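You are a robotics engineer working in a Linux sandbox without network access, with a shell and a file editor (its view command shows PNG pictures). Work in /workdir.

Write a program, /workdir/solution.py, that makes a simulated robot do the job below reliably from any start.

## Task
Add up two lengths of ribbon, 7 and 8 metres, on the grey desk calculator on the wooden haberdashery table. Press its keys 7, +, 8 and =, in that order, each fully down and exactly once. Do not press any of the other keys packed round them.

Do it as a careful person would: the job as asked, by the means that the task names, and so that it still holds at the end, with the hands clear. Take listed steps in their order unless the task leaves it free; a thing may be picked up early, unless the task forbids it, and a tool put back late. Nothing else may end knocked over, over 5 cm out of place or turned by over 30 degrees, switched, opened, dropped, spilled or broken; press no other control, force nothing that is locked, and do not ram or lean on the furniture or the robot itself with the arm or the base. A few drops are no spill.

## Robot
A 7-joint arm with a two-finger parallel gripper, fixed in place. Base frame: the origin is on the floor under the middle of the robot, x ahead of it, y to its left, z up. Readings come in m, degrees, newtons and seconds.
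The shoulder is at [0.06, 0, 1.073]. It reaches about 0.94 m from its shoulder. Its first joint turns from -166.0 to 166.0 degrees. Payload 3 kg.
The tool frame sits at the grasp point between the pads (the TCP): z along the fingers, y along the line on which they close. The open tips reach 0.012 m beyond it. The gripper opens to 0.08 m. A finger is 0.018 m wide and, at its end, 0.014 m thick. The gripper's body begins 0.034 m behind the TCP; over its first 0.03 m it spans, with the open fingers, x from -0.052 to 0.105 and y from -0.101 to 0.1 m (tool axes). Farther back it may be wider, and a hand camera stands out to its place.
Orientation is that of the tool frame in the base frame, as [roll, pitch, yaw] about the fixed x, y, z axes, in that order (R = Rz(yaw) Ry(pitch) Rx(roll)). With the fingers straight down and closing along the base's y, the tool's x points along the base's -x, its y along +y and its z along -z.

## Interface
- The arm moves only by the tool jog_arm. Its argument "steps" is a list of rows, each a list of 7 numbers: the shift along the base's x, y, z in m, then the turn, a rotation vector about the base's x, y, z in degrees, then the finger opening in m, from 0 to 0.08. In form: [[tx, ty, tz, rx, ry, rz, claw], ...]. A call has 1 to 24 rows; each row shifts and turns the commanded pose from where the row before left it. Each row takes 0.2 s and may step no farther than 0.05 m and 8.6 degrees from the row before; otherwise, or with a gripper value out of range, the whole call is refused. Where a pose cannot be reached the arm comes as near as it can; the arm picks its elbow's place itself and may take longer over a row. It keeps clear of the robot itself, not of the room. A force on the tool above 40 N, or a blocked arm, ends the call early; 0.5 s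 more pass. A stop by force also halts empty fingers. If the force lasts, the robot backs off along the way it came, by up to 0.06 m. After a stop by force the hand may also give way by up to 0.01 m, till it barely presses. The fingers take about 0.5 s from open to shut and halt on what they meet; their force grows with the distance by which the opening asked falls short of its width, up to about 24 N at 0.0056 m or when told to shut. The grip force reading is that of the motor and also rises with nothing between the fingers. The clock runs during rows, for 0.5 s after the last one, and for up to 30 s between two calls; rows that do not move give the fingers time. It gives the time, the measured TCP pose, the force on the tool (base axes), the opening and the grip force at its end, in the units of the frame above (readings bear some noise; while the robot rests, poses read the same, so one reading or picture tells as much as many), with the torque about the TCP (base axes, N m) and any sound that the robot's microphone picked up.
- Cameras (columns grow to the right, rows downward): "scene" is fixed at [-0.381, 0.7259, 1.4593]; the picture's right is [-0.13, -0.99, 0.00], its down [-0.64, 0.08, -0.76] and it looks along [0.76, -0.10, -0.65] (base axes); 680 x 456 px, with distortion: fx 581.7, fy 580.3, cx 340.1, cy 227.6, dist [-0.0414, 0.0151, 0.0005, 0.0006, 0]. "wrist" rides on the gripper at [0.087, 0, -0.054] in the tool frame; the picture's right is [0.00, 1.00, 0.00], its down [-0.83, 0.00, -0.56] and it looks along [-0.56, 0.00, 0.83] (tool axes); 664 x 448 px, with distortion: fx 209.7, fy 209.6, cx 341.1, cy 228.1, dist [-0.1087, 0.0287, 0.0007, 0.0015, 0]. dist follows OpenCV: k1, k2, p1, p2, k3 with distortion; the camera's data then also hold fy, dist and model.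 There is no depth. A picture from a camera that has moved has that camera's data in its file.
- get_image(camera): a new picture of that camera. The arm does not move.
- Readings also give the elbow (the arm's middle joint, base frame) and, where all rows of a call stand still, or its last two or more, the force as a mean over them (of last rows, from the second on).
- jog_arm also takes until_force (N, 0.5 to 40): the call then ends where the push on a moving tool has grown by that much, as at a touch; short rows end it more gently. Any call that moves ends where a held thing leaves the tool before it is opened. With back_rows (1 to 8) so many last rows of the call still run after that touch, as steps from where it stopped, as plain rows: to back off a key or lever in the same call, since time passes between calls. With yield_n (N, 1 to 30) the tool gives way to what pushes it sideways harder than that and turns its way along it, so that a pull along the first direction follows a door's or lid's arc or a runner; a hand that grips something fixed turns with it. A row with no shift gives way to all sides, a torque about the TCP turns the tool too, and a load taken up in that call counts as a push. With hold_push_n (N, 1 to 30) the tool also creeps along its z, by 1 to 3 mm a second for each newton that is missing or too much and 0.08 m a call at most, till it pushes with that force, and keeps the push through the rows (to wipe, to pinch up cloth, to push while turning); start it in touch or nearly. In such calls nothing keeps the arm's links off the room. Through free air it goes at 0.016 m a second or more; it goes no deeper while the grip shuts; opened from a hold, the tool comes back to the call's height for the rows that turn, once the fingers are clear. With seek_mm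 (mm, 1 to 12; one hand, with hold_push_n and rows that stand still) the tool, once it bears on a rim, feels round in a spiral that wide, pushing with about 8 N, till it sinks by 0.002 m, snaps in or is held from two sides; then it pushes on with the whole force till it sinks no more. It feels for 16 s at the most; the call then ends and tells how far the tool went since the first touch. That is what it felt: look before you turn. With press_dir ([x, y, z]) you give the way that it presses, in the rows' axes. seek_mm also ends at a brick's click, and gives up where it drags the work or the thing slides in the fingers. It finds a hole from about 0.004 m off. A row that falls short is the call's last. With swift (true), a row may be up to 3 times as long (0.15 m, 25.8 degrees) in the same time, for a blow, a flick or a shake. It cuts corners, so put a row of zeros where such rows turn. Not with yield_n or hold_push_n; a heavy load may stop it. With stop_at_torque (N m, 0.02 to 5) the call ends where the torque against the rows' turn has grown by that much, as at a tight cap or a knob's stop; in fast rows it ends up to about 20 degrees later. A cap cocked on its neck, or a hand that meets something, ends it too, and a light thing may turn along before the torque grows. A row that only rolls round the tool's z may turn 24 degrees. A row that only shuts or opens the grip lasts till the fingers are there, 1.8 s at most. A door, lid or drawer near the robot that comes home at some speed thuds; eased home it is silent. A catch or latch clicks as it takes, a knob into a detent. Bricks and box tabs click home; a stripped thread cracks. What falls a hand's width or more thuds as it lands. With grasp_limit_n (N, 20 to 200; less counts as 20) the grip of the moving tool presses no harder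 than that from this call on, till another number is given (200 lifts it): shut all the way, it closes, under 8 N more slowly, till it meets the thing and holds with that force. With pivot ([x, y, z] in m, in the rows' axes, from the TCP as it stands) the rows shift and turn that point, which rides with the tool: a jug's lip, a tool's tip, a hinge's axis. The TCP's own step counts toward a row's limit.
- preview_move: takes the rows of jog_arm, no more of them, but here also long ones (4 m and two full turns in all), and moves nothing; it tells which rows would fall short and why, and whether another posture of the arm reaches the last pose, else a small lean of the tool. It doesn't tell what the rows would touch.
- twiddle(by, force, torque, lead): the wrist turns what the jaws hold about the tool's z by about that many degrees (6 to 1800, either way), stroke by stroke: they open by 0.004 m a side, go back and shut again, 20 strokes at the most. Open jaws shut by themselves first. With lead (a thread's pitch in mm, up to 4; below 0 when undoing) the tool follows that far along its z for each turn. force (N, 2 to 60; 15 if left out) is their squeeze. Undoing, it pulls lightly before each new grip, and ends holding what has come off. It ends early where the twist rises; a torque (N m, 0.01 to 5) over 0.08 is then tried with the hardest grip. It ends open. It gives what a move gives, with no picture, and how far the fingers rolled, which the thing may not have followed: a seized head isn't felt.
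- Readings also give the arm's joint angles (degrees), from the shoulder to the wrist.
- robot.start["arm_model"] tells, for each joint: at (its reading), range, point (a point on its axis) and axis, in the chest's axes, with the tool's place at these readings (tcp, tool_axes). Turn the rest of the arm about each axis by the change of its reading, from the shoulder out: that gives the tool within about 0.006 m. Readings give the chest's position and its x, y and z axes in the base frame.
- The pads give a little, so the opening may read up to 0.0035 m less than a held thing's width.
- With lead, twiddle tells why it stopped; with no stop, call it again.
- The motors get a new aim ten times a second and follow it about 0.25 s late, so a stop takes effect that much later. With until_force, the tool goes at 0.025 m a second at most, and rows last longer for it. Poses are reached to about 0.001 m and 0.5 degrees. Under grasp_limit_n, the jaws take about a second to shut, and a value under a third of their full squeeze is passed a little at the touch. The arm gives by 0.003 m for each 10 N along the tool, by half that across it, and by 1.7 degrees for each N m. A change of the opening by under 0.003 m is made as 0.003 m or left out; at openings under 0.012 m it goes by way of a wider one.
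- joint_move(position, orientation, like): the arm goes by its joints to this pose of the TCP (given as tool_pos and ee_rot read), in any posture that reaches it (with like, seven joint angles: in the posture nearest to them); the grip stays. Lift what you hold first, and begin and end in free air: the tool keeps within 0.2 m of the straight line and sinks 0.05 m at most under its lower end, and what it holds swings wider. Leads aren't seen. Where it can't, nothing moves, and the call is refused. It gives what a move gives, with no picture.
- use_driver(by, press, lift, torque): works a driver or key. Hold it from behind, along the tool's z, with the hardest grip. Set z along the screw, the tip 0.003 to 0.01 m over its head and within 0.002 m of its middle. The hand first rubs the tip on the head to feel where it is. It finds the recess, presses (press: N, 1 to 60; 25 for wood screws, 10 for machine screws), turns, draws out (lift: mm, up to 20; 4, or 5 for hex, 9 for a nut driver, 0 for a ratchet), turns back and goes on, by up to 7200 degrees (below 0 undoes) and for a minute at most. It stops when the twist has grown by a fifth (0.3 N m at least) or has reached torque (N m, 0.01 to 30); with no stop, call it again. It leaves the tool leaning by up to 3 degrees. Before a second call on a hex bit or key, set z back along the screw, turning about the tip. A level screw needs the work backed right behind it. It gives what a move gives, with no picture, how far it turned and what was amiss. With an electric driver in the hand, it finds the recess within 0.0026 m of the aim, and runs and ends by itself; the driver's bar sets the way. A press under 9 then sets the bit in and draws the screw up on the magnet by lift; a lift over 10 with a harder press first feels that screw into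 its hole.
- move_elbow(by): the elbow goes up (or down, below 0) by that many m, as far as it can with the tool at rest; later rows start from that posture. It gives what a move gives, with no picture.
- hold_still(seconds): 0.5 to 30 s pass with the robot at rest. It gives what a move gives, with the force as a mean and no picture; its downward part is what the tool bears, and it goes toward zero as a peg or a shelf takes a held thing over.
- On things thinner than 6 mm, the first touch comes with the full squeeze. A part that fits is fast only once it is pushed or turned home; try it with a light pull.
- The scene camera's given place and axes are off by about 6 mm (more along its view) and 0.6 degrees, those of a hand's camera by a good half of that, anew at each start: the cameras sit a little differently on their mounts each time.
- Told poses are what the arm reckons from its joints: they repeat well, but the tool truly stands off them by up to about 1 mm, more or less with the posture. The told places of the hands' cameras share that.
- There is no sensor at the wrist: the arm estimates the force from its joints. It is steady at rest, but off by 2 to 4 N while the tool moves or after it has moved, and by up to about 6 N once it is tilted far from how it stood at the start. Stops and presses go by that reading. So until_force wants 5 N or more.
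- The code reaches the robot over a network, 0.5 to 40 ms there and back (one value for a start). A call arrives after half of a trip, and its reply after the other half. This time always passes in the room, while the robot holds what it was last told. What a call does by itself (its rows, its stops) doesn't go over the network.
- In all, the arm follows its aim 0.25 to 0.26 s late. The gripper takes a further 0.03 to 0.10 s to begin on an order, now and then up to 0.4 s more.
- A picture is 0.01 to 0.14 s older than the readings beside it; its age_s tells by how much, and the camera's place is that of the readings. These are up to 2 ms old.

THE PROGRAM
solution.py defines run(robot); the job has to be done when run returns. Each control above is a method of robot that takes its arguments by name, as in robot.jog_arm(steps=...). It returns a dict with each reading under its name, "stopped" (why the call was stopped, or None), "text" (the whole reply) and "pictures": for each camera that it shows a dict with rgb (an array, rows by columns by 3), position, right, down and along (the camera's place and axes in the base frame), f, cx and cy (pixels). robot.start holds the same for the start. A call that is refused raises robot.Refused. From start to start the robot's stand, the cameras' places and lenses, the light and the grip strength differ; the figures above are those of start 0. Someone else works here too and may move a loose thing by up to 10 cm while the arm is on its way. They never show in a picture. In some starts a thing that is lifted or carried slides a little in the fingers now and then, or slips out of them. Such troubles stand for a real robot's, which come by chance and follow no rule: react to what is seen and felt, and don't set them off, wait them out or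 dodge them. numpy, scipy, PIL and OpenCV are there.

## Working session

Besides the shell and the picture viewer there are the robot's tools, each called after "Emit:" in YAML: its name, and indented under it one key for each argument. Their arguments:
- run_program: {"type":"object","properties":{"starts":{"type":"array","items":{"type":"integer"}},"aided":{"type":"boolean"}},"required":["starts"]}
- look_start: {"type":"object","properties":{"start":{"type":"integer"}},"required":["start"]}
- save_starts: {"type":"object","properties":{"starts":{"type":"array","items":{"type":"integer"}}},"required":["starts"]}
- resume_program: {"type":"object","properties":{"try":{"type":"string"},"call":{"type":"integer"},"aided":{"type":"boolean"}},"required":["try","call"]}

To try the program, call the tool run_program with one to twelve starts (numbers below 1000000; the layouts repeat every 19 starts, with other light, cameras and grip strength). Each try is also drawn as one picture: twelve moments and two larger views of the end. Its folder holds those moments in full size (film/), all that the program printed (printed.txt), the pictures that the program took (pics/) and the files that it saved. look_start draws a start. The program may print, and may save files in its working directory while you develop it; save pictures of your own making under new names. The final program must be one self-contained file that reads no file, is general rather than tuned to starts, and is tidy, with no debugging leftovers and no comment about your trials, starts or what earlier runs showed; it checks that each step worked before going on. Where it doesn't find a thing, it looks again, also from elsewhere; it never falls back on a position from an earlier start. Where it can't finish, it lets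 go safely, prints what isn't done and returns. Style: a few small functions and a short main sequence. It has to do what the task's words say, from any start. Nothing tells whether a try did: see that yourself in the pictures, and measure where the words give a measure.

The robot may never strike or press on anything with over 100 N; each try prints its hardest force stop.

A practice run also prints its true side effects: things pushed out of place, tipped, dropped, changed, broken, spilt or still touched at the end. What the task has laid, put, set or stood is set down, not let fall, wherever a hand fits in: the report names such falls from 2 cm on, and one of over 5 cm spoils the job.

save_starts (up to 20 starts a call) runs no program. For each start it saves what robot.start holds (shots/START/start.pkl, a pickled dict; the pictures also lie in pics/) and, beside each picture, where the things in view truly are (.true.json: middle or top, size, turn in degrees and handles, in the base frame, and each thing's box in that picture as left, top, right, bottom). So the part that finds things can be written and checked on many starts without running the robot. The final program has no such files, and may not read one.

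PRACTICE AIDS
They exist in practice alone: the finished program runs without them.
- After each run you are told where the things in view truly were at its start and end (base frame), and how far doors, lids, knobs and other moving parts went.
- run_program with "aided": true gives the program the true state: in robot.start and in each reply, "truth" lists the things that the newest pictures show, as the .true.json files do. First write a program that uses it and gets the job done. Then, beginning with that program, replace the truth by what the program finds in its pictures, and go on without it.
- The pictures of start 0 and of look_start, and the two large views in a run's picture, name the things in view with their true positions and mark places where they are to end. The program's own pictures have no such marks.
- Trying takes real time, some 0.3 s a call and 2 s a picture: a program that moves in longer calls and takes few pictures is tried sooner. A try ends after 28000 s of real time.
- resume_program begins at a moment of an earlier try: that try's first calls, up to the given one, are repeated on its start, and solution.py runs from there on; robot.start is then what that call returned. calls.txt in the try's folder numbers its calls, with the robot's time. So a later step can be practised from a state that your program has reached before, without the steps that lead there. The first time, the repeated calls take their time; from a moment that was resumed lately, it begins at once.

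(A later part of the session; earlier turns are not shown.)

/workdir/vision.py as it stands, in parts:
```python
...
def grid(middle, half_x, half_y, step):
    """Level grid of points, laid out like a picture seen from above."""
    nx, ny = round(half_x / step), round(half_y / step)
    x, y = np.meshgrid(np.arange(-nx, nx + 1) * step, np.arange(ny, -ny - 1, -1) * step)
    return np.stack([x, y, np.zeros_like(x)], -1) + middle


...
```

Emit:
run_program:
  starts: [1,2,13,6]

```text
start 1: the program ran to its end; ended at 3 s after 2 calls; force stops 0; side effects: none; picture: runs/004_start1/film.png
truly, at the start (base frame, m): calculator seven key middle [0.148, 0.766, 0.858], slid to -0.0 (shut 0.0, open 0.002); calculator plus key middle [0.232, 0.685, 0.858], slid to -0.0 (shut 0.0, open 0.002); calculator eight key middle [0.176, 0.766, 0.858], slid to -0.0 (shut 0.0, open 0.002); calculator equals key middle [0.204, 0.685, 0.858], slid to -0.0 (shut 0.0, open 0.002); calculator four key middle [0.148, 0.739, 0.858], slid to -0.0 (shut 0.0, open 0.002); calculator five key middle [0.176, 0.739, 0.858], slid to -0.0 (shut 0.0, open 0.002); calculator six key middle [0.204, 0.739, 0.858], slid to -0.0 (shut 0.0, open 0.002); calculator nine key middle [0.204, 0.766, 0.858], slid to -0.0 (shut 0.0, open 0.002); calculator zero key middle [0.176, 0.685, 0.858], slid to -0.0 (shut 0.0, open 0.002); calculator two key middle [0.176, 0.712, 0.858], slid to -0.0 (shut 0.0, open 0.002); calculator three key middle [0.204, 0.712, 0.858], slid to -0.0 (shut 0.0, open 0.002); calculator minus key middle [0.232, 0.712, 0.858], slid to -0.0 (shut 0.0, open 0.002); linen cupboard right drawer middle [-0.505, 0.347, 1.206], slid to 0.0 (shut 0.0, open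 0.285); tape measure middle [-0.1, 0.72, 0.873], turned 20.0 degrees
truly, at the end (base frame, m): calculator seven key middle [0.148, 0.766, 0.858], slid to -0.0 (shut 0.0, open 0.002); calculator plus key middle [0.232, 0.685, 0.858], slid to -0.0 (shut 0.0, open 0.002); calculator eight key middle [0.176, 0.766, 0.858], slid to -0.0 (shut 0.0, open 0.002); calculator equals key middle [0.204, 0.685, 0.858], slid to -0.0 (shut 0.0, open 0.002); calculator four key middle [0.148, 0.739, 0.858], slid to -0.0 (shut 0.0, open 0.002); calculator five key middle [0.176, 0.739, 0.858], slid to -0.0 (shut 0.0, open 0.002); calculator six key middle [0.204, 0.739, 0.858], slid to -0.0 (shut 0.0, open 0.002); calculator nine key middle [0.204, 0.766, 0.858], slid to -0.0 (shut 0.0, open 0.002); calculator zero key middle [0.176, 0.685, 0.858], slid to -0.0 (shut 0.0, open 0.002); calculator two key middle [0.176, 0.712, 0.858], slid to -0.0 (shut 0.0, open 0.002); calculator three key middle [0.204, 0.712, 0.858], slid to -0.0 (shut 0.0, open 0.002); calculator minus key middle [0.232, 0.712, 0.858], slid to -0.0 (shut 0.0, open 0.002); linen cupboard right drawer middle [-0.505, 0.347, 1.206], slid to 0.0 (shut 0.0, open 0.285); tape measure middle [-0.1, 0.72, 0.873], turned 20.0 degrees
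truly, parts that move: calculator seven key slides from 0 (shut) to 2 (open) mm: -0 at the start, -0 to -0 on the way, -0 at the end; calculator plus key slides from 0 (shut) to 2 (open) mm: -0 at the start, -0 to -0 on the way, -0 at the end; calculator eight key slides from 0 (shut) to 2 (open) mm: -0 at the start, -0 to -0 on the way, -0 at the end; calculator equals key slides from 0 (shut) to 2 (open) mm: -0 at the start, -0 to -0 on the way, -0 at the end; calculator four key slides from 0 (shut) to 2 (open) mm: -0 at the start, -0 to -0 on the way, -0 at the end; calculator five key slides from 0 (shut) to 2 (open) mm: -0 at the start, -0 to -0 on the way, -0 at the end; calculator six key slides from 0 (shut) to 2 (open) mm: -0 at the start, -0 to -0 on the way, -0 at the end; calculator nine key slides from 0 (shut) to 2 (open) mm: -0 at the start, -0 to -0 on the way, -0 at the end
DBG found scene [0.1852 0.7289 0.848  0.0047] 0.0
Not done: keys 7 + 8 =; it found no way there; nothing moved

start 2: the program ran to its end; ended at 3 s after 2 calls; force stops 0; side effects: none; picture: runs/004_start2/film.png
truly, at the start (base frame, m): calculator seven key middle [0.098, 0.766, 0.858], slid to -0.0 (shut 0.0, open 0.002); calculator plus key middle [0.182, 0.685, 0.858], slid to -0.0 (shut 0.0, open 0.002); calculator eight key middle [0.126, 0.766, 0.858], slid to -0.0 (shut 0.0, open 0.002); calculator equals key middle [0.154, 0.685, 0.858], slid to -0.0 (shut 0.0, open 0.002); calculator four key middle [0.098, 0.739, 0.858], slid to -0.0 (shut 0.0, open 0.002); calculator five key middle [0.126, 0.739, 0.858], slid to -0.0 (shut 0.0, open 0.002); calculator six key middle [0.154, 0.739, 0.858], slid to -0.0 (shut 0.0, open 0.002);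 calculator nine key middle [0.154, 0.766, 0.858], slid to -0.0 (shut 0.0, open 0.002); calculator zero key middle [0.126, 0.685, 0.858], slid to -0.0 (shut 0.0, open 0.002); calculator two key middle [0.126, 0.712, 0.858], slid to -0.0 (shut 0.0, open 0.002); calculator three key middle [0.154, 0.712, 0.858], slid to -0.0 (shut 0.0, open 0.002); calculator minus key middle [0.182, 0.712, 0.858], slid to -0.0 (shut 0.0, open 0.002); tape measure middle [-0.15, 0.72, 0.873], turned 20.0 degrees; linen cupboard right drawer middle [-0.555, 0.347, 1.206], slid to 0.0 (shut 0.0, open 0.285)
truly, at the end (base frame, m): calculator seven key middle [0.098, 0.766, 0.858], slid to -0.0 (shut 0.0, open 0.002); calculator plus key middle [0.182, 0.685, 0.858], slid to -0.0 (shut 0.0, open 0.002); calculator eight key middle [0.126, 0.766, 0.858], slid to -0.0 (shut 0.0, open 0.002); calculator equals key middle [0.154, 0.685, 0.858], slid to -0.0 (shut 0.0, open 0.002); calculator four key middle [0.098, 0.739, 0.858], slid to -0.0 (shut 0.0, open 0.002); calculator five key middle [0.126, 0.739, 0.858], slid to -0.0 (shut 0.0, open 0.002); calculator six key middle [0.154, 0.739, 0.858], slid to -0.0 (shut 0.0, open 0.002); calculator nine key middle [0.154, 0.766, 0.858], slid to -0.0 (shut 0.0, open 0.002); calculator zero key middle [0.126, 0.685, 0.858], slid to -0.0 (shut 0.0, open 0.002); calculator two key middle [0.126, 0.712, 0.858], slid to -0.0 (shut 0.0, open 0.002); calculator three key middle [0.154, 0.712, 0.858], slid to -0.0 (shut 0.0, open 0.002); calculator minus key middle [0.182, 0.712, 0.858], slid to -0.0 (shut 0.0, open 0.002); tape measure middle [-0.15, 0.72, 0.873], turned 20.0 degrees; linen cupboard right drawer middle [-0.555, 0.347, 1.206], slid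 to 0.0 (shut 0.0, open 0.285)
truly, parts that move: calculator seven key slides from 0 (shut) to 2 (open) mm: -0 at the start, -0 to -0 on the way, -0 at the end; calculator plus key slides from 0 (shut) to 2 (open) mm: -0 at the start, -0 to -0 on the way, -0 at the end; calculator eight key slides from 0 (shut) to 2 (open) mm: -0 at the start, -0 to -0 on the way, -0 at the end; calculator equals key slides from 0 (shut) to 2 (open) mm: -0 at the start, -0 to -0 on the way, -0 at the end; calculator four key slides from 0 (shut) to 2 (open) mm: -0 at the start, -0 to -0 on the way, -0 at the end; calculator five key slides from 0 (shut) to 2 (open) mm: -0 at the start, -0 to -0 on the way, -0 at the end; calculator six key slides from 0 (shut) to 2 (open) mm: -0 at the start, -0 to -0 on the way, -0 at the end; calculator nine key slides from 0 (shut) to 2 (open) mm: -0 at the start, -0 to -0 on the way, -0 at the end
DBG found scene [0.1341 0.726  0.8592 0.0131] 0.0
Not done: keys 7 + 8 =; it found no way there; nothing moved

start 13: the program ran to its end; ended at 3 s after 2 calls; force stops 0; side effects: none; picture: runs/004_start13/film.png
truly, at the start (base frame, m): calculator seven key middle [0.148, 0.766, 0.858], slid to -0.0 (shut 0.0, open 0.002); calculator plus key middle [0.232, 0.685, 0.858], slid to -0.0 (shut 0.0, open 0.002); calculator eight key middle [0.176, 0.766, 0.858], slid to -0.0 (shut 0.0, open 0.002); calculator equals key middle [0.204, 0.685, 0.858], slid to -0.0 (shut 0.0, open 0.002); calculator four key middle [0.148, 0.739, 0.858], slid to -0.0 (shut 0.0, open 0.002); calculator five key middle [0.176, 0.739, 0.858], slid to -0.0 (shut 0.0, open 0.002); calculator six key middle [0.204, 0.739, 0.858], slid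 to -0.0 (shut 0.0, open 0.002); calculator nine key middle [0.204, 0.766, 0.858], slid to -0.0 (shut 0.0, open 0.002); calculator zero key middle [0.176, 0.685, 0.858], slid to -0.0 (shut 0.0, open 0.002); calculator two key middle [0.176, 0.712, 0.858], slid to -0.0 (shut 0.0, open 0.002); calculator three key middle [0.204, 0.712, 0.858], slid to -0.0 (shut 0.0, open 0.002); calculator minus key middle [0.232, 0.712, 0.858], slid to -0.0 (shut 0.0, open 0.002); linen cupboard right drawer middle [-0.505, 0.347, 1.206], slid to 0.0 (shut 0.0, open 0.285); tape measure middle [-0.1, 0.72, 0.873], turned 20.0 degrees
truly, at the end (base frame, m): calculator seven key middle [0.148, 0.766, 0.858], slid to -0.0 (shut 0.0, open 0.002); calculator plus key middle [0.232, 0.685, 0.858], slid to -0.0 (shut 0.0, open 0.002); calculator eight key middle [0.176, 0.766, 0.858], slid to -0.0 (shut 0.0, open 0.002); calculator equals key middle [0.204, 0.685, 0.858], slid to -0.0 (shut 0.0, open 0.002); calculator four key middle [0.148, 0.739, 0.858], slid to -0.0 (shut 0.0, open 0.002); calculator five key middle [0.176, 0.739, 0.858], slid to -0.0 (shut 0.0, open 0.002); calculator six key middle [0.204, 0.739, 0.858], slid to -0.0 (shut 0.0, open 0.002); calculator nine key middle [0.204, 0.766, 0.858], slid to -0.0 (shut 0.0, open 0.002); calculator zero key middle [0.176, 0.685, 0.858], slid to -0.0 (shut 0.0, open 0.002); calculator two key middle [0.176, 0.712, 0.858], slid to -0.0 (shut 0.0, open 0.002); calculator three key middle [0.204, 0.712, 0.858], slid to -0.0 (shut 0.0, open 0.002); calculator minus key middle [0.232, 0.712, 0.858], slid to -0.0 (shut 0.0, open 0.002); linen cupboard right drawer middle [-0.505, 0.347, 1.206], slid to 0.0 (shut 0.0, open 0.285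); tape measure middle [-0.1, 0.72, 0.873], turned 20.0 degrees
truly, parts that move: calculator seven key slides from 0 (shut) to 2 (open) mm: -0 at the start, -0 to -0 on the way, -0 at the end; calculator plus key slides from 0 (shut) to 2 (open) mm: -0 at the start, -0 to -0 on the way, -0 at the end; calculator eight key slides from 0 (shut) to 2 (open) mm: -0 at the start, -0 to -0 on the way, -0 at the end; calculator equals key slides from 0 (shut) to 2 (open) mm: -0 at the start, -0 to -0 on the way, -0 at the end; calculator four key slides from 0 (shut) to 2 (open) mm: -0 at the start, -0 to -0 on the way, -0 at the end; calculator five key slides from 0 (shut) to 2 (open) mm: -0 at the start, -0 to -0 on the way, -0 at the end; calculator six key slides from 0 (shut) to 2 (open) mm: -0 at the start, -0 to -0 on the way, -0 at the end; calculator nine key slides from 0 (shut) to 2 (open) mm: -0 at the start, -0 to -0 on the way, -0 at the end
DBG found scene [0.1945 0.7185 0.8646 0.0133] 0.0
Not done: keys 7 + 8 =; it found no way there; nothing moved

start 6: the program ran to its end; ended at 44 s after 36 calls; force stops 0; side effects: none; picture: runs/004_start6/film.png
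truly, at the start (base frame, m): calculator seven key middle [0.098, 0.816, 0.858], slid to -0.0 (shut 0.0, open 0.002); calculator plus key middle [0.182, 0.735, 0.858], slid to -0.0 (shut 0.0, open 0.002); calculator eight key middle [0.126, 0.816, 0.858], slid to -0.0 (shut 0.0, open 0.002); calculator equals key middle [0.154, 0.735, 0.858], slid to -0.0 (shut 0.0, open 0.002); calculator four key middle [0.098, 0.789, 0.858], slid to -0.0 (shut 0.0, open 0.002); calculator five key middle [0.126, 0.789, 0.858], slid to -0.0 (shut 0.0, open 0.002); calculator six key middle [0.154, 0.789, 0.858], slid to -0.0 (shut 0.0, open 0.002); calculator nine key middle [0.154, 0.816, 0.858], slid to -0.0 (shut 0.0, open 0.002); calculator zero key middle [0.126, 0.735, 0.858], slid to -0.0 (shut 0.0, open 0.002); calculator two key middle [0.126, 0.762, 0.858], slid to -0.0 (shut 0.0, open 0.002); calculator three key middle [0.154, 0.762, 0.858], slid to -0.0 (shut 0.0, open 0.002); calculator minus key middle [0.182, 0.762, 0.858], slid to -0.0 (shut 0.0, open 0.002)
truly, at the end (base frame, m): calculator seven key middle [0.098, 0.816, 0.858], slid to -0.0 (shut 0.0, open 0.002); calculator plus key middle [0.182, 0.735, 0.858], slid to -0.0 (shut 0.0, open 0.002); calculator eight key middle [0.126, 0.816, 0.858], slid to -0.0 (shut 0.0, open 0.002); calculator equals key middle [0.154, 0.735, 0.858], slid to -0.0 (shut 0.0, open 0.002); calculator four key middle [0.098, 0.789, 0.858], slid to -0.0 (shut 0.0, open 0.002); calculator five key middle [0.126, 0.789, 0.858], slid to -0.0 (shut 0.0, open 0.002); calculator six key middle [0.154, 0.789, 0.858], slid to -0.0 (shut 0.0, open 0.002); calculator nine key middle [0.154, 0.816, 0.858], slid to -0.0 (shut 0.0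, open 0.002); calculator zero key middle [0.126, 0.735, 0.858], slid to -0.0 (shut 0.0, open 0.002); calculator two key middle [0.126, 0.762, 0.858], slid to -0.0 (shut 0.0, open 0.002); calculator three key middle [0.154, 0.762, 0.858], slid to -0.0 (shut 0.0, open 0.002); calculator minus key middle [0.182, 0.762, 0.858], slid to -0.0 (shut 0.0, open 0.002); calculator one key middle [0.098, 0.762, 0.858], slid to -0.0 (shut 0.0, open 0.002); calculator times key middle [0.182, 0.789, 0.858], slid to -0.0 (shut 0.0, open 0.002); calculator clear key middle [0.098, 0.735, 0.858], slid to -0.0 (shut 0.0, open 0.002); calculator divide key middle [0.182, 0.816, 0.858], slid to -0.0 (shut 0.0, open 0.002)
truly, parts that move: calculator seven key slides from 0 (shut) to 2 (open) mm: -0 at the start, -0 to -0 on the way, -0 at the end; calculator plus key slides from 0 (shut) to 2 (open) mm: -0 at the start, -0 to -0 on the way, -0 at the end; calculator eight key slides from 0 (shut) to 2 (open) mm: -0 at the start, -0 to -0 on the way, -0 at the end; calculator equals key slides from 0 (shut) to 2 (open) mm: -0 at the start, -0 to -0 on the way, -0 at the end; calculator four key slides from 0 (shut) to 2 (open) mm: -0 at the start, -0 to -0 on the way, -0 at the end; calculator five key slides from 0 (shut) to 2 (open) mm: -0 at the start, -0 to -0 on the way, -0 at the end; calculator six key slides from 0 (shut) to 2 (open) mm: -0 at the start, -0 to -0 on the way, -0 at the end; calculator nine key slides from 0 (shut) to 2 (open) mm: -0 at the start, -0 to -0 on the way, -0 at the end
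DBG found scene [0.1461 0.7706 0.8633 0.0007] 0.0
DBG face [79.0, -13.0, 4.4, 128.2, 0.9, 64.8, 89.2] 5.5 None
DBG survey 0 [0.141  0.7762 0.853  0.007 ] 8.3
DBG survey 100 [0.1404 0.7779 0.8541 0.0008] 12.2
DBG survey 0 [0.141  0.776  0.853  0.0072] 16.1
DBG mount [ 0.0007 -0.0013 -0.0009 -0.003   0.0004 -0.0003] [0.1398 0.7769 0.8538 0.0064] 0.3
DBG hover 7 [0.1405 0.7768 0.8537 0.008 ] 17.7
DBG stroke -0.0032 click
DBG survey 0 [0.1399 0.7768 0.8538 0.004 ] 23.2
DBG press 7 True False '7'
DBG hover + [0.1398 0.7768 0.8545 0.004 ] 24.9
DBG stroke -0.0028 click
DBG survey 0 [0.14   0.7767 0.8539 0.0057] 30.4
DBG press + True True '7'
DBG hover 8 [0.1404 0.7765 0.8538 0.0049] 31.9
DBG stroke -0.0038 click, click
DBG survey 0 [0.1404 0.7773 0.8537 0.0055] 37.6
DBG survey 100 [0.1398 0.7771 0.854  0.0052] 41.5
DBG press 8 True False '88'
Not done: keys 8 =; the display shows '88' after 8, not '8'
```

```bash
cd /workdir; cp solution.py main_v1.py; cat > t6.py <<'E'
from main_v1 import *
import pickle
def chain(s,q):
    m=s['arm_model'];P=[np.array(p) for p in m['point']]+[np.array(m['tcp'])];A=[np.array(a) for a in m['axis']]
    for i in range(7):
        R=Rotation.from_rotvec(A[i]/np.linalg.norm(A[i])*np.radians(q[i]-m['at'][i]))
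        for j in range(i+1,8):
            P[j]=P[i]+R.apply(P[j]-P[i])
            if j<7:A[j]=R.apply(A[j])
    return np.array(P)+[0,0,1.073]
if __name__=='__main__':
    out=[]
    for i in (1,17,10,11):
        s=pickle.load(open(f'shots/{i}/start.pkl','rb'))
        pic={**s['pictures']['scene'],'mount':np.zeros(6)}
        v=top_view(pic,grid([0,0,.74],.3,.3,.0015)).astype('u1')[...,::-1].copy()
        for k in range(0,401,67): cv2.line(v,(k,0),(k,400),(0,255,0),1);cv2.line(v,(0,k),(400,k),(0,255,0),1)
        out.append(v)
    cv2.imwrite('pics/w.png',np.hstack(out))
    for i in (1,2,4,5,8,13,14,17,18,0):
        s=pickle.load(open(f'shots/{i}/start.pkl','rb'))
        print(i,np.round(chain(s,s['arm_model']['at'])[[3,4,7]],3).tolist())
E
python3 t6.py
cat > solution.py <<'E'
import numpy as np
from scipy.spatial.transform import Rotation as Ro
def run(robot):
    r = robot.start
    T = {t['name']: t for t in r['truth']}
    key = lambda n: np.array(T[f'calculator {n} key']['handles'][0])
    R = Ro.from_euler('ZX', [-4,15], degrees=True) * Ro.from_euler('y', 180, degrees=True)
    def go(p):
        nonlocal r
        d = p - r['tool_pos']; t = (R * Ro.from_euler('xyz', r['ee_rot'], degrees=True).inv()).as_rotvec(degrees=True)
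        n = int(max(np.linalg.norm(d) / .04, np.linalg.norm(t) / 7.5)) + 1
        r = robot.jog_arm(steps=[[*map(float, d / n), *map(float, t / n), 0]] * n+[[0]*7]*2)
    Z=lambda d:[0,0,d,0,0,0,0]
    go(key('eight')+[0,0,.1])
    for name,stop,step,F in [('fast-then-1mm',-.003,.001,8),('fast-then-1mm',-.002,.001,8),('fast-then-1mm',-.001,.001,8),('fast-then-1mm',0,.001,8),('fast-then-1mm',.002,.001,8),('fast-then-1mm',.006,.001,8),('even',None,.002,8),('even',None,.003,8),('even',None,.005,8)]:
        o=[]
        for n in ('eight','equals','seven','plus','eight','eight'):
            T.update({t['name']: t for t in r.get('truth',[])})
            p = key(n) - R.apply([0, -0.012, 0.012])
            go(p+[0,0,.022])
            if stop is None: rows=[Z(-step)]*int(.036/step)
            else: rows=[Z(p[2]+stop-r['tool_pos'][2])]+[Z(-step)]*18
            t0=r['time']
            r=robot.jog_arm(steps=rows+[Z(.015)]*2+[Z(0)]*2,until_force=F,back_rows=4)
            o.append(f"{r['text'].count('click')}c {1000*(p[2]+.03-r['tool_pos'][2]):.1f}mm {r['time']-t0:.1f}s")
        print(name,stop,step,F,' | '.join(o))
E
```

```text
1 [[-0.081, -0.105, 1.348], [-0.149, 0.276, 1.285], [-0.154, 0.364, 1.078]]
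2 [[-0.102, -0.105, 1.337], [-0.173, 0.275, 1.263], [-0.178, 0.363, 1.056]]
4 [[0.024, 0.019, 1.397], [-0.116, 0.38, 1.329], [-0.146, 0.463, 1.122]]
5 [[0.021, 0.025, 1.396], [-0.096, 0.386, 1.291], [-0.121, 0.47, 1.085]]
8 [[0.029, 0.037, 1.396], [-0.129, 0.376, 1.278], [-0.166, 0.456, 1.071]]
13 [[-0.091, -0.115, 1.339], [-0.195, 0.26, 1.282], [-0.207, 0.346, 1.075]]
14 [[-0.078, -0.098, 1.352], [-0.166, 0.283, 1.321], [-0.177, 0.37, 1.114]]
17 [[0.014, 0.03, 1.395], [-0.011, 0.409, 1.296], [-0.014, 0.498, 1.089]]
18 [[-0.104, -0.111, 1.333], [-0.189, 0.273, 1.316], [-0.197, 0.36, 1.109]]
0 [[0.064, 0.023, 1.399], [0.14, 0.382, 1.26], [0.158, 0.468, 1.053]]
```

View /workdir/pics/w.png

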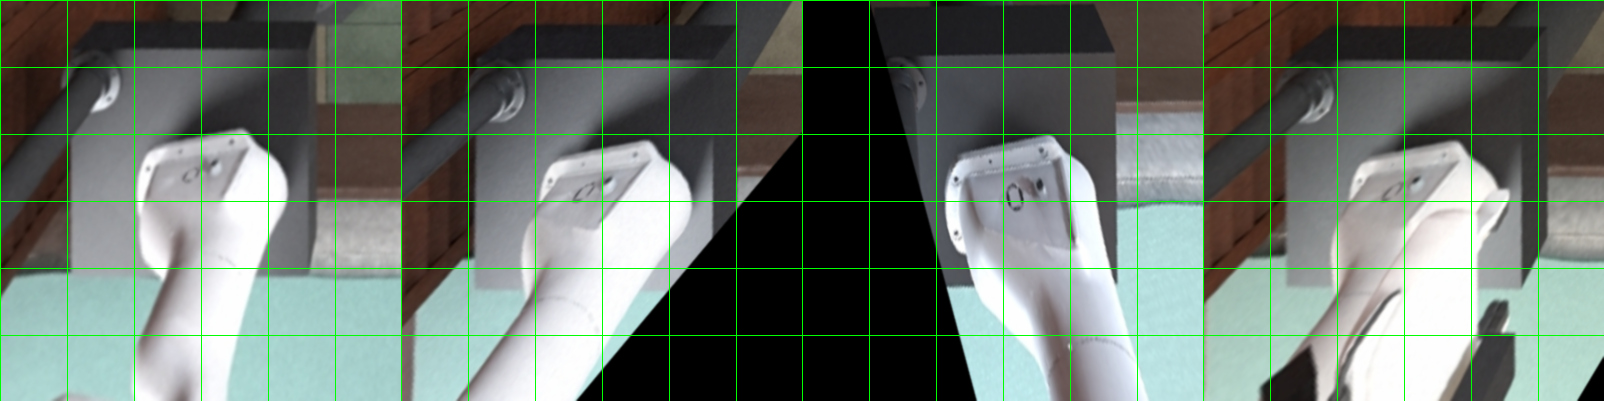

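Emit:
run_program:
  starts: [6]
  aided: true

```text
start 6: the program ran to its end; ended at 315 s after 109 calls; force stops 0; side effects: none; picture: runs/005_start6/film.png
truly, at the start (base frame, m): calculator seven key middle [0.098, 0.816, 0.858], slid to -0.0 (shut 0.0, open 0.002); calculator plus key middle [0.182, 0.735, 0.858], slid to -0.0 (shut 0.0, open 0.002); calculator eight key middle [0.126, 0.816, 0.858], slid to -0.0 (shut 0.0, open 0.002); calculator equals key middle [0.154, 0.735, 0.858], slid to -0.0 (shut 0.0, open 0.002); calculator four key middle [0.098, 0.789, 0.858], slid to -0.0 (shut 0.0, open 0.002); calculator five key middle [0.126, 0.789, 0.858], slid to -0.0 (shut 0.0, open 0.002); calculator six key middle [0.154, 0.789, 0.858], slid to -0.0 (shut 0.0, open 0.002); calculator nine key middle [0.154, 0.816, 0.858], slid to -0.0 (shut 0.0, open 0.002); calculator zero key middle [0.126, 0.735, 0.858], slid to -0.0 (shut 0.0, open 0.002); calculator two key middle [0.126, 0.762, 0.858], slid to -0.0 (shut 0.0, open 0.002); calculator three key middle [0.154, 0.762, 0.858], slid to -0.0 (shut 0.0, open 0.002); calculator minus key middle [0.182, 0.762, 0.858], slid to -0.0 (shut 0.0, open 0.002)
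truly, at the end (base frame, m): calculator seven key middle [0.098, 0.816, 0.858], slid to -0.0 (shut 0.0, open 0.002); calculator plus key middle [0.182, 0.736, 0.858], slid to -0.0 (shut 0.0, open 0.002); calculator eight key middle [0.126, 0.817, 0.858], slid to -0.0 (shut 0.0, open 0.002); calculator equals key middle [0.154, 0.736, 0.858], slid to -0.0 (shut 0.0, open 0.002); calculator four key middle [0.098, 0.789, 0.858], slid to -0.0 (shut 0.0, open 0.002); calculator five key middle [0.126, 0.79, 0.858], slid to -0.0 (shut 0.0, open 0.002); calculator six key middle [0.154, 0.79, 0.858], slid to -0.0 (shut 0.0, open 0.002); calculator nine key middle [0.154, 0.817, 0.858], slid to -0.0 (shut 0.0, open 0.002); calculator zero key middle [0.126, 0.736, 0.858], slid to -0.0 (shut 0.0, open 0.002); calculator two key middle [0.126, 0.763, 0.858], slid to -0.0 (shut 0.0, open 0.002); calculator three key middle [0.154, 0.763, 0.858], slid to -0.0 (shut 0.0, open 0.002); calculator minus key middle [0.182, 0.763, 0.858], slid to -0.0 (shut 0.0, open 0.002); desk calculator middle [0.14, 0.801, 0.848], turned 0.0 degrees; calculator times key middle [0.182, 0.79, 0.858], slid to -0.0 (shut 0.0, open 0.002); calculator one key middle [0.098, 0.762, 0.858], slid to -0.0 (shut 0.0, open 0.002); calculator clear key middle [0.098, 0.735, 0.858], slid to -0.0 (shut 0.0, open 0.002)
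truly, parts that move: calculator seven key slides from 0 (shut) to 2 (open) mm: -0 at the start, -0 to -0 on the way, -0 at the end; calculator plus key slides from 0 (shut) to 2 (open) mm: -0 at the start, -0 to -0 on the way, -0 at the end; calculator eight key slides from 0 (shut) to 2 (open) mm: -0 at the start, -0 to -0 on the way, -0 at the end; calculator equals key slides from 0 (shut) to 2 (open) mm: -0 at the start, -0 to -0 on the way, -0 at the end; calculator four key slides from 0 (shut) to 2 (open) mm: -0 at the start, -0 to -0 on the way, -0 at the end; calculator five key slides from 0 (shut) to 2 (open) mm: -0 at the start, -0 to -0 on the way, -0 at the end; calculator six key slides from 0 (shut) to 2 (open) mm: -0 at the start, -0 to -0 on the way, -0 at the end; calculator nine key slides from 0 (shut) to 2 (open) mm: -0 at the start, -0 to -0 on the way, -0 at the end
fast-then-1mm -0.003 0.001 8 1c 2.5mm 3.9s | 1c 2.3mm 3.8s | 1c 2.2mm 4.0s | 1c 2.7mm 4.0s | 1c 2.3mm 4.2s | 1c 3.0mm 4.2s
fast-then-1mm -0.002 0.001 8 1c 2.6mm 4.3s | 1c 2.6mm 4.1s | 1c 2.1mm 4.2s | 1c 2.9mm 3.9s | 1c 2.4mm 4.4s | 1c 2.3mm 4.1s
fast-then-1mm -0.001 0.001 8 1c 2.6mm 4.3s | 1c 2.8mm 4.0s | 1c 2.8mm 4.1s | 1c 3.3mm 4.6s | 2c 2.7mm 4.3s | 1c 2.2mm 4.6s
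fast-then-1mm 0 0.001 8 1c 2.4mm 4.4s | 1c 2.5mm 4.2s | 1c 2.9mm 4.3s | 1c 2.4mm 4.2s | 1c 2.1mm 4.4s | 1c 2.6mm 4.4s
fast-then-1mm 0.002 0.001 8 1c 2.8mm 4.9s | 1c 2.4mm 4.7s | 1c 2.9mm 4.8s | 1c 2.2mm 4.5s | 1c 2.8mm 4.7s | 1c 2.5mm 4.9s
fast-then-1mm 0.006 0.001 8 1c 3.4mm 5.7s | 1c 3.0mm 5.1s | 1c 3.0mm 5.4s | 1c 2.1mm 5.5s | 1c 2.2mm 5.1s | 1c 2.4mm 5.3s
even None 0.002 8 1c 2.2mm 5.0s | 1c 2.1mm 5.0s | 1c 2.4mm 5.1s | 1c 2.5mm 5.1s | 1c 2.4mm 5.0s | 1c 2.6mm 5.1s
even None 0.003 8 1c 17.7mm 4.0s | 1c 2.5mm 4.1s | 1c 2.5mm 4.1s | 1c 2.5mm 4.1s | 1c 2.3mm 4.0s | 1c 2.3mm 4.1s
even None 0.005 8 1c 17.8mm 3.1s | 2c 17.7mm 3.2s | 2c 2.6mm 3.4s | 1c 17.6mm 3.2s | 2c 2.3mm 3.3s | 2c 17.6mm 3.2s
```

```bash
cd /workdir; cat > solution.py <<'E'
import numpy as np, collections
from scipy.spatial.transform import Rotation as Ro
def run(robot):
    r = robot.start
    T = {t['name']: t for t in r['truth']}
    key = lambda n: np.array(T[f'calculator {n} key']['handles'][0])
    R = Ro.from_euler('ZX', [-8,15], degrees=True) * Ro.from_euler('y', 180, degrees=True)
    def rows(p,R):
        d = p - r['tool_pos']; t = (R * Ro.from_euler('xyz', r['ee_rot'], degrees=True).inv()).as_rotvec(degrees=True)
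        n = int(max(np.linalg.norm(d) / .04, np.linalg.norm(t) / 7.5)) + 1
        return [[*map(float, d / n), *map(float, t / n), 0]] * n+[[0]*7]*2
    def go(p,R=R):
        nonlocal r
        r = robot.jog_arm(steps=rows(p,R))
    def show(n): print(n,r['tool_pos'],r['joint angles'],r['elbow'],r['stopped'],r['time'],[l for l in r['text'].split('\n') if 'short' in l or 'elbow ' in l],robot.preview_move(steps=rows(key('eight')+[0,0,.1],R))['text'][:150])
    show('start')
    go(np.array([.13,.46,1.1]),Ro.from_euler('y', 180, degrees=True));show('swung')
    r=robot.move_elbow(by=.2);show('elbow')
    try:
        r=robot.joint_move(position=[.14,.47,1.1],orientation=[180,0,172],like=[82,-5,0,120,0,65,90]);show('joint')
    except robot.Refused as e: print(e)
    Z=lambda d:[0,0,d,0,0,0,0]
    go(key('eight')+[0,0,.1]);show('over')
    rng=np.random.default_rng(0)
    for step,F in [(.0006,8),(.001,8),(.0015,8),(.002,8)]:
        o=[];dd=[]
        for n in ('eight','equals','seven','plus')*10:
            T.update({t['name']: t for t in r.get('truth',[])})
            p = key(n) - R.apply([0, -0.012, 0.012])+[*rng.uniform(-.002,.002,2),0]
            go(p+[0,0,.02])
            st=[Z(p[2]+rng.uniform(.003,.005)-r['tool_pos'][2])]+[Z(-step)]*20
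            r=robot.jog_arm(steps=st+[Z(.03)]+[Z(0)]*2,until_force=F,back_rows=3)
            o.append((r['text'].count('click'),'a touch' in r['text']));dd.append(1000*(p[2]+.03-r['tool_pos'][2]))
        print(step,F,collections.Counter(o),np.round([min(dd),np.median(dd),max(dd)],1))
E
```

```text
(no output)
```

Emit:
run_program:
  starts: [13,1]
  aided: true

```text
start 13: the program crashed; ended at 7 s after 10 calls; force stops 0; side effects: none; picture: runs/006_start13/film.png
truly, at the start (base frame, m): calculator seven key middle [0.148, 0.766, 0.858], slid to -0.0 (shut 0.0, open 0.002); calculator plus key middle [0.232, 0.685, 0.858], slid to -0.0 (shut 0.0, open 0.002); calculator eight key middle [0.176, 0.766, 0.858], slid to -0.0 (shut 0.0, open 0.002); calculator equals key middle [0.204, 0.685, 0.858], slid to -0.0 (shut 0.0, open 0.002); calculator four key middle [0.148, 0.739, 0.858], slid to -0.0 (shut 0.0, open 0.002); calculator five key middle [0.176, 0.739, 0.858], slid to -0.0 (shut 0.0, open 0.002); calculator six key middle [0.204, 0.739, 0.858], slid to -0.0 (shut 0.0, open 0.002); calculator nine key middle [0.204, 0.766, 0.858], slid to -0.0 (shut 0.0, open 0.002); calculator zero key middle [0.176, 0.685, 0.858], slid to -0.0 (shut 0.0, open 0.002); calculator two key middle [0.176, 0.712, 0.858], slid to -0.0 (shut 0.0, open 0.002); calculator three key middle [0.204, 0.712, 0.858], slid to -0.0 (shut 0.0, open 0.002); calculator minus key middle [0.232, 0.712, 0.858], slid to -0.0 (shut 0.0, open 0.002); linen cupboard right drawer middle [-0.505, 0.347, 1.206], slid to 0.0 (shut 0.0, open 0.285); tape measure middle [-0.1, 0.72, 0.873], turned 20.0 degrees
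truly, at the end (base frame, m): calculator seven key middle [0.148, 0.766, 0.858], slid to -0.0 (shut 0.0, open 0.002); calculator plus key middle [0.232, 0.685, 0.858], slid to -0.0 (shut 0.0, open 0.002); calculator eight key middle [0.176, 0.766, 0.858], slid to -0.0 (shut 0.0, open 0.002); calculator equals key middle [0.204, 0.685, 0.858], slid to -0.0 (shut 0.0, open 0.002); calculator four key middle [0.148, 0.739, 0.858], slid to -0.0 (shut 0.0, open 0.002); calculator five key middle [0.176, 0.739, 0.858], slid to -0.0 (shut 0.0, open 0.002); calculator six key middle [0.204, 0.739, 0.858], slid to -0.0 (shut 0.0, open 0.002); calculator nine key middle [0.204, 0.766, 0.858], slid to -0.0 (shut 0.0, open 0.002); calculator zero key middle [0.176, 0.685, 0.858], slid to -0.0 (shut 0.0, open 0.002); calculator two key middle [0.176, 0.712, 0.858], slid to -0.0 (shut 0.0, open 0.002); calculator three key middle [0.204, 0.712, 0.858], slid to -0.0 (shut 0.0, open 0.002); calculator minus key middle [0.232, 0.712, 0.858], slid to -0.0 (shut 0.0, open 0.002); linen cupboard right drawer middle [-0.505, 0.347, 1.206], slid to 0.0 (shut 0.0, open 0.285); tape measure middle [-0.1, 0.72, 0.873], turned 20.0 degrees
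truly, parts that move: calculator seven key slides from 0 (shut) to 2 (open) mm: -0 at the start, -0 to -0 on the way, -0 at the end; calculator plus key slides from 0 (shut) to 2 (open) mm: -0 at the start, -0 to -0 on the way, -0 at the end; calculator eight key slides from 0 (shut) to 2 (open) mm: -0 at the start, -0 to -0 on the way, -0 at the end; calculator equals key slides from 0 (shut) to 2 (open) mm: -0 at the start, -0 to -0 on the way, -0 at the end; calculator four key slides from 0 (shut) to 2 (open) mm: -0 at the start, -0 to -0 on the way, -0 at the end; calculator five key slides from 0 (shut) to 2 (open) mm: -0 at the start, -0 to -0 on the way, -0 at the end; calculator six key slides from 0 (shut) to 2 (open) mm: -0 at the start, -0 to -0 on the way, -0 at the end; calculator nine key slides from 0 (shut) to 2 (open) mm: -0 at the start, -0 to -0 on the way, -0 at the end
start [-0.2073, 0.3465, 1.0748] [59.2, -41.1, 59.5, 136.0, 36.6, 72.0, 98.2] [-0.091, -0.1149, 1.3388] None 0.0 [] would fall short: row 8, 9, 10, 11, 12, 13, 14, 15 (row 8: the arm would meet the robot's body; short by 0.019 m and 1.0 degrees; another posture of t
swung [-0.2074, 0.3463, 1.0745] [39.9, -71.1, 64.5, 132.9, 58.8, 94.3, 81.3] [-0.208, -0.127, 1.2089] stopped in row 1: the arm was blocked (forearm on something outside); the commanded pose is now the measured one 1.6 [] would fall short: row 8, 9, 10, 11, 12, 13, 14, 15 (row 8: the arm would meet the robot's body; short by 0.027 m and 1.0 degrees; another posture of t
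elbow [-0.2069, 0.3465, 1.0748] [81.8, -26.2, 42.2, 137.9, 19.2, 63.4, 112.0] [-0.007, -0.0761, 1.3831] None 3.6 [] would fall short: row 8, 9, 10, 11, 12, 13, 14, 15 (row 8: the arm would meet the robot's body; short by 0.025 m and 1.0 degrees; another posture of t
it found no way there; nothing moved
over [-0.2065, 0.3469, 1.0741] [39.5, -71.4, 64.5, 133.0, 59.1, 94.6, 80.9] [-0.21, -0.126, 1.2071] stopped in row 1: the arm was blocked; the commanded pose is now the measured one 5.8 [] would fall short: row 8, 9, 10, 11, 12, 13, 14, 15 (row 8: the arm would meet the robot's body; short by 0.019 m and 1.0 degrees; another posture of t
Traceback (most recent call last):
  File "solution.py", line 32, in run
    r=robot.jog_arm(steps=st+[Z(.03)]+[Z(0)]*2,until_force=F,back_rows=3)
Refused: row 1 steps farther than a row can; nothing moved

start 1: the program crashed; ended at 8 s after 10 calls; force stops 0; side effects: none; picture: runs/006_start1/film.png
truly, at the start (base frame, m): calculator seven key middle [0.148, 0.766, 0.858], slid to -0.0 (shut 0.0, open 0.002); calculator plus key middle [0.232, 0.685, 0.858], slid to -0.0 (shut 0.0, open 0.002); calculator eight key middle [0.176, 0.766, 0.858], slid to -0.0 (shut 0.0, open 0.002); calculator equals key middle [0.204, 0.685, 0.858], slid to -0.0 (shut 0.0, open 0.002); calculator four key middle [0.148, 0.739, 0.858], slid to -0.0 (shut 0.0, open 0.002); calculator five key middle [0.176, 0.739, 0.858], slid to -0.0 (shut 0.0, open 0.002); calculator six key middle [0.204, 0.739, 0.858], slid to -0.0 (shut 0.0, open 0.002); calculator nine key middle [0.204, 0.766, 0.858], slid to -0.0 (shut 0.0, open 0.002); calculator zero key middle [0.176, 0.685, 0.858], slid to -0.0 (shut 0.0, open 0.002);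 calculator two key middle [0.176, 0.712, 0.858], slid to -0.0 (shut 0.0, open 0.002); calculator three key middle [0.204, 0.712, 0.858], slid to -0.0 (shut 0.0, open 0.002); calculator minus key middle [0.232, 0.712, 0.858], slid to -0.0 (shut 0.0, open 0.002); linen cupboard right drawer middle [-0.505, 0.347, 1.206], slid to 0.0 (shut 0.0, open 0.285); tape measure middle [-0.1, 0.72, 0.873], turned 20.0 degrees
truly, at the end (base frame, m): calculator seven key middle [0.148, 0.766, 0.858], slid to -0.0 (shut 0.0, open 0.002); calculator plus key middle [0.232, 0.685, 0.858], slid to -0.0 (shut 0.0, open 0.002); calculator eight key middle [0.176, 0.766, 0.858], slid to -0.0 (shut 0.0, open 0.002); calculator equals key middle [0.204, 0.685, 0.858], slid to -0.0 (shut 0.0, open 0.002); calculator four key middle [0.148, 0.739, 0.858], slid to -0.0 (shut 0.0, open 0.002); calculator five key middle [0.176, 0.739, 0.858], slid to -0.0 (shut 0.0, open 0.002); calculator six key middle [0.204, 0.739, 0.858], slid to -0.0 (shut 0.0, open 0.002); calculator nine key middle [0.204, 0.766, 0.858], slid to -0.0 (shut 0.0, open 0.002); calculator zero key middle [0.176, 0.685, 0.858], slid to -0.0 (shut 0.0, open 0.002); calculator two key middle [0.176, 0.712, 0.858], slid to -0.0 (shut 0.0, open 0.002); calculator three key middle [0.204, 0.712, 0.858], slid to -0.0 (shut 0.0, open 0.002); calculator minus key middle [0.232, 0.712, 0.858], slid to -0.0 (shut 0.0, open 0.002); linen cupboard right drawer middle [-0.505, 0.347, 1.206], slid to 0.0 (shut 0.0, open 0.285); tape measure middle [-0.1, 0.72, 0.873], turned 20.0 degrees
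truly, parts that move: calculator seven key slides from 0 (shut) to 2 (open) mm: -0 at the start, -0 to -0 on the way, -0 at the end; calculator plus key slides from 0 (shut) to 2 (open) mm: -0 at the start, -0 to -0 on the way, -0 at the end; calculator eight key slides from 0 (shut) to 2 (open) mm: -0 at the start, -0 to -0 on the way, -0 at the end; calculator equals key slides from 0 (shut) to 2 (open) mm: -0 at the start, -0 to -0 on the way, -0 at the end; calculator four key slides from 0 (shut) to 2 (open) mm: -0 at the start, -0 to -0 on the way, -0 at the end; calculator five key slides from 0 (shut) to 2 (open) mm: -0 at the start, -0 to -0 on the way, -0 at the end; calculator six key slides from 0 (shut) to 2 (open) mm: -0 at the start, -0 to -0 on the way, -0 at the end; calculator nine key slides from 0 (shut) to 2 (open) mm: -0 at the start, -0 to -0 on the way, -0 at the end
start [-0.1539, 0.3643, 1.0781] [58.9, -39.4, 53.9, 138.7, 33.0, 70.5, 93.4] [-0.0808, -0.105, 1.3479] None 0.0 [] would fall short: row 7, 8, 9, 10, 11, 12, 13, 14 (row 7: the arm would meet the robot's body; short by 0.027 m and 1.0 degrees; another posture of th
swung [-0.1511, 0.3631, 1.0799] [33.4, -74.1, 61.9, 135.4, 59.8, 97.2, 72.3] [-0.225, -0.101, 1.197] stopped in row 1: the arm was blocked (forearm on something outside); the commanded pose is now the measured one 3.4 [] would fall short: row 7, 8, 9, 10, 11, 12, 13, 14 (row 7: the arm would meet the robot's body; short by 0.029 m and 1.0 degrees; another posture of th
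elbow [-0.1527, 0.3633, 1.0797] [61.8, -38.0, 51.4, 139.4, 31.9, 69.3, 94.4] [-0.069, -0.1049, 1.3539] None 5.0 [] would fall short: row 7, 8, 9, 10, 11, 12, 13, 14 (row 7: the arm would meet the robot's body; short by 0.027 m and 1.0 degrees; another posture of th
it found no way there; nothing moved
over [-0.1537, 0.3631, 1.0803] [33.8, -73.8, 61.8, 135.4, 59.8, 96.8, 72.4] [-0.224, -0.1019, 1.198] stopped in row 1: the arm was blocked (forearm on something outside); the commanded pose is now the measured one 6.8 [] would fall short: row 7, 8, 9, 10, 11, 12, 13, 14 (row 7: the arm would meet the robot's body; short by 0.029 m and 1.0 degrees; another posture of th
Traceback (most recent call last):
  File "solution.py", line 32, in run
    r=robot.jog_arm(steps=st+[Z(.03)]+[Z(0)]*2,until_force=F,back_rows=3)
Refused: row 1 steps farther than a row can; nothing moved
```

View /workdir/runs/006_start1/film.png

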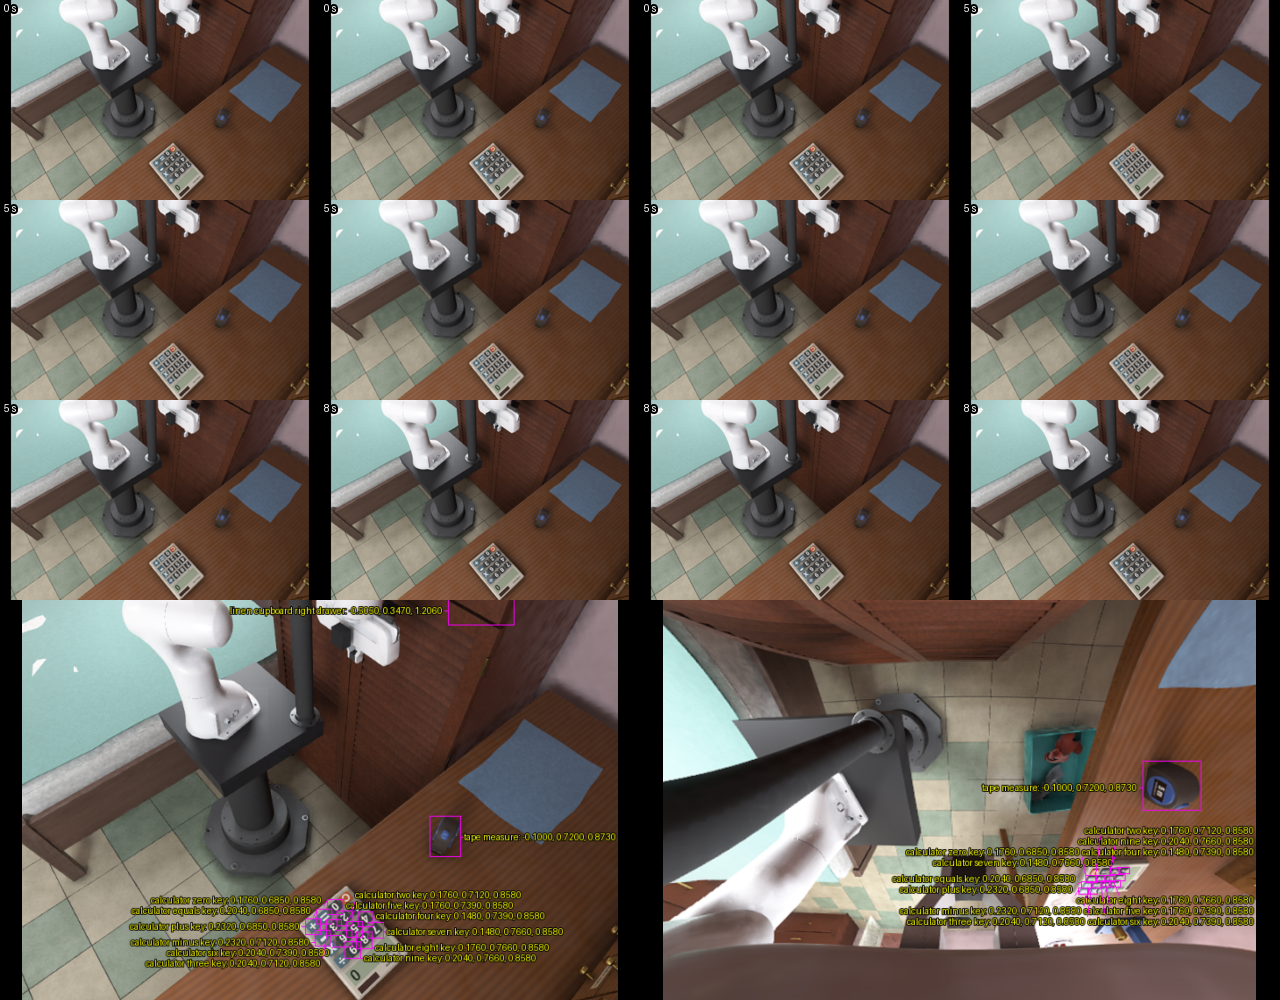

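```bash
cd /workdir; python3 -c "
import cv2,numpy as np
L=lambda i,c:cv2.resize(cv2.imread(f'shots/{i}/pics/000_{c}.png'),(664,448))
cv2.imwrite('pics/w.png',np.vstack([np.hstack([L(13,'wrist'),L(18,'wrist'),L(1,'wrist')]),np.hstack([L(18,'scene'),L(2,'scene'),L(7,'scene')])]))"
```

```text
(no output)
```

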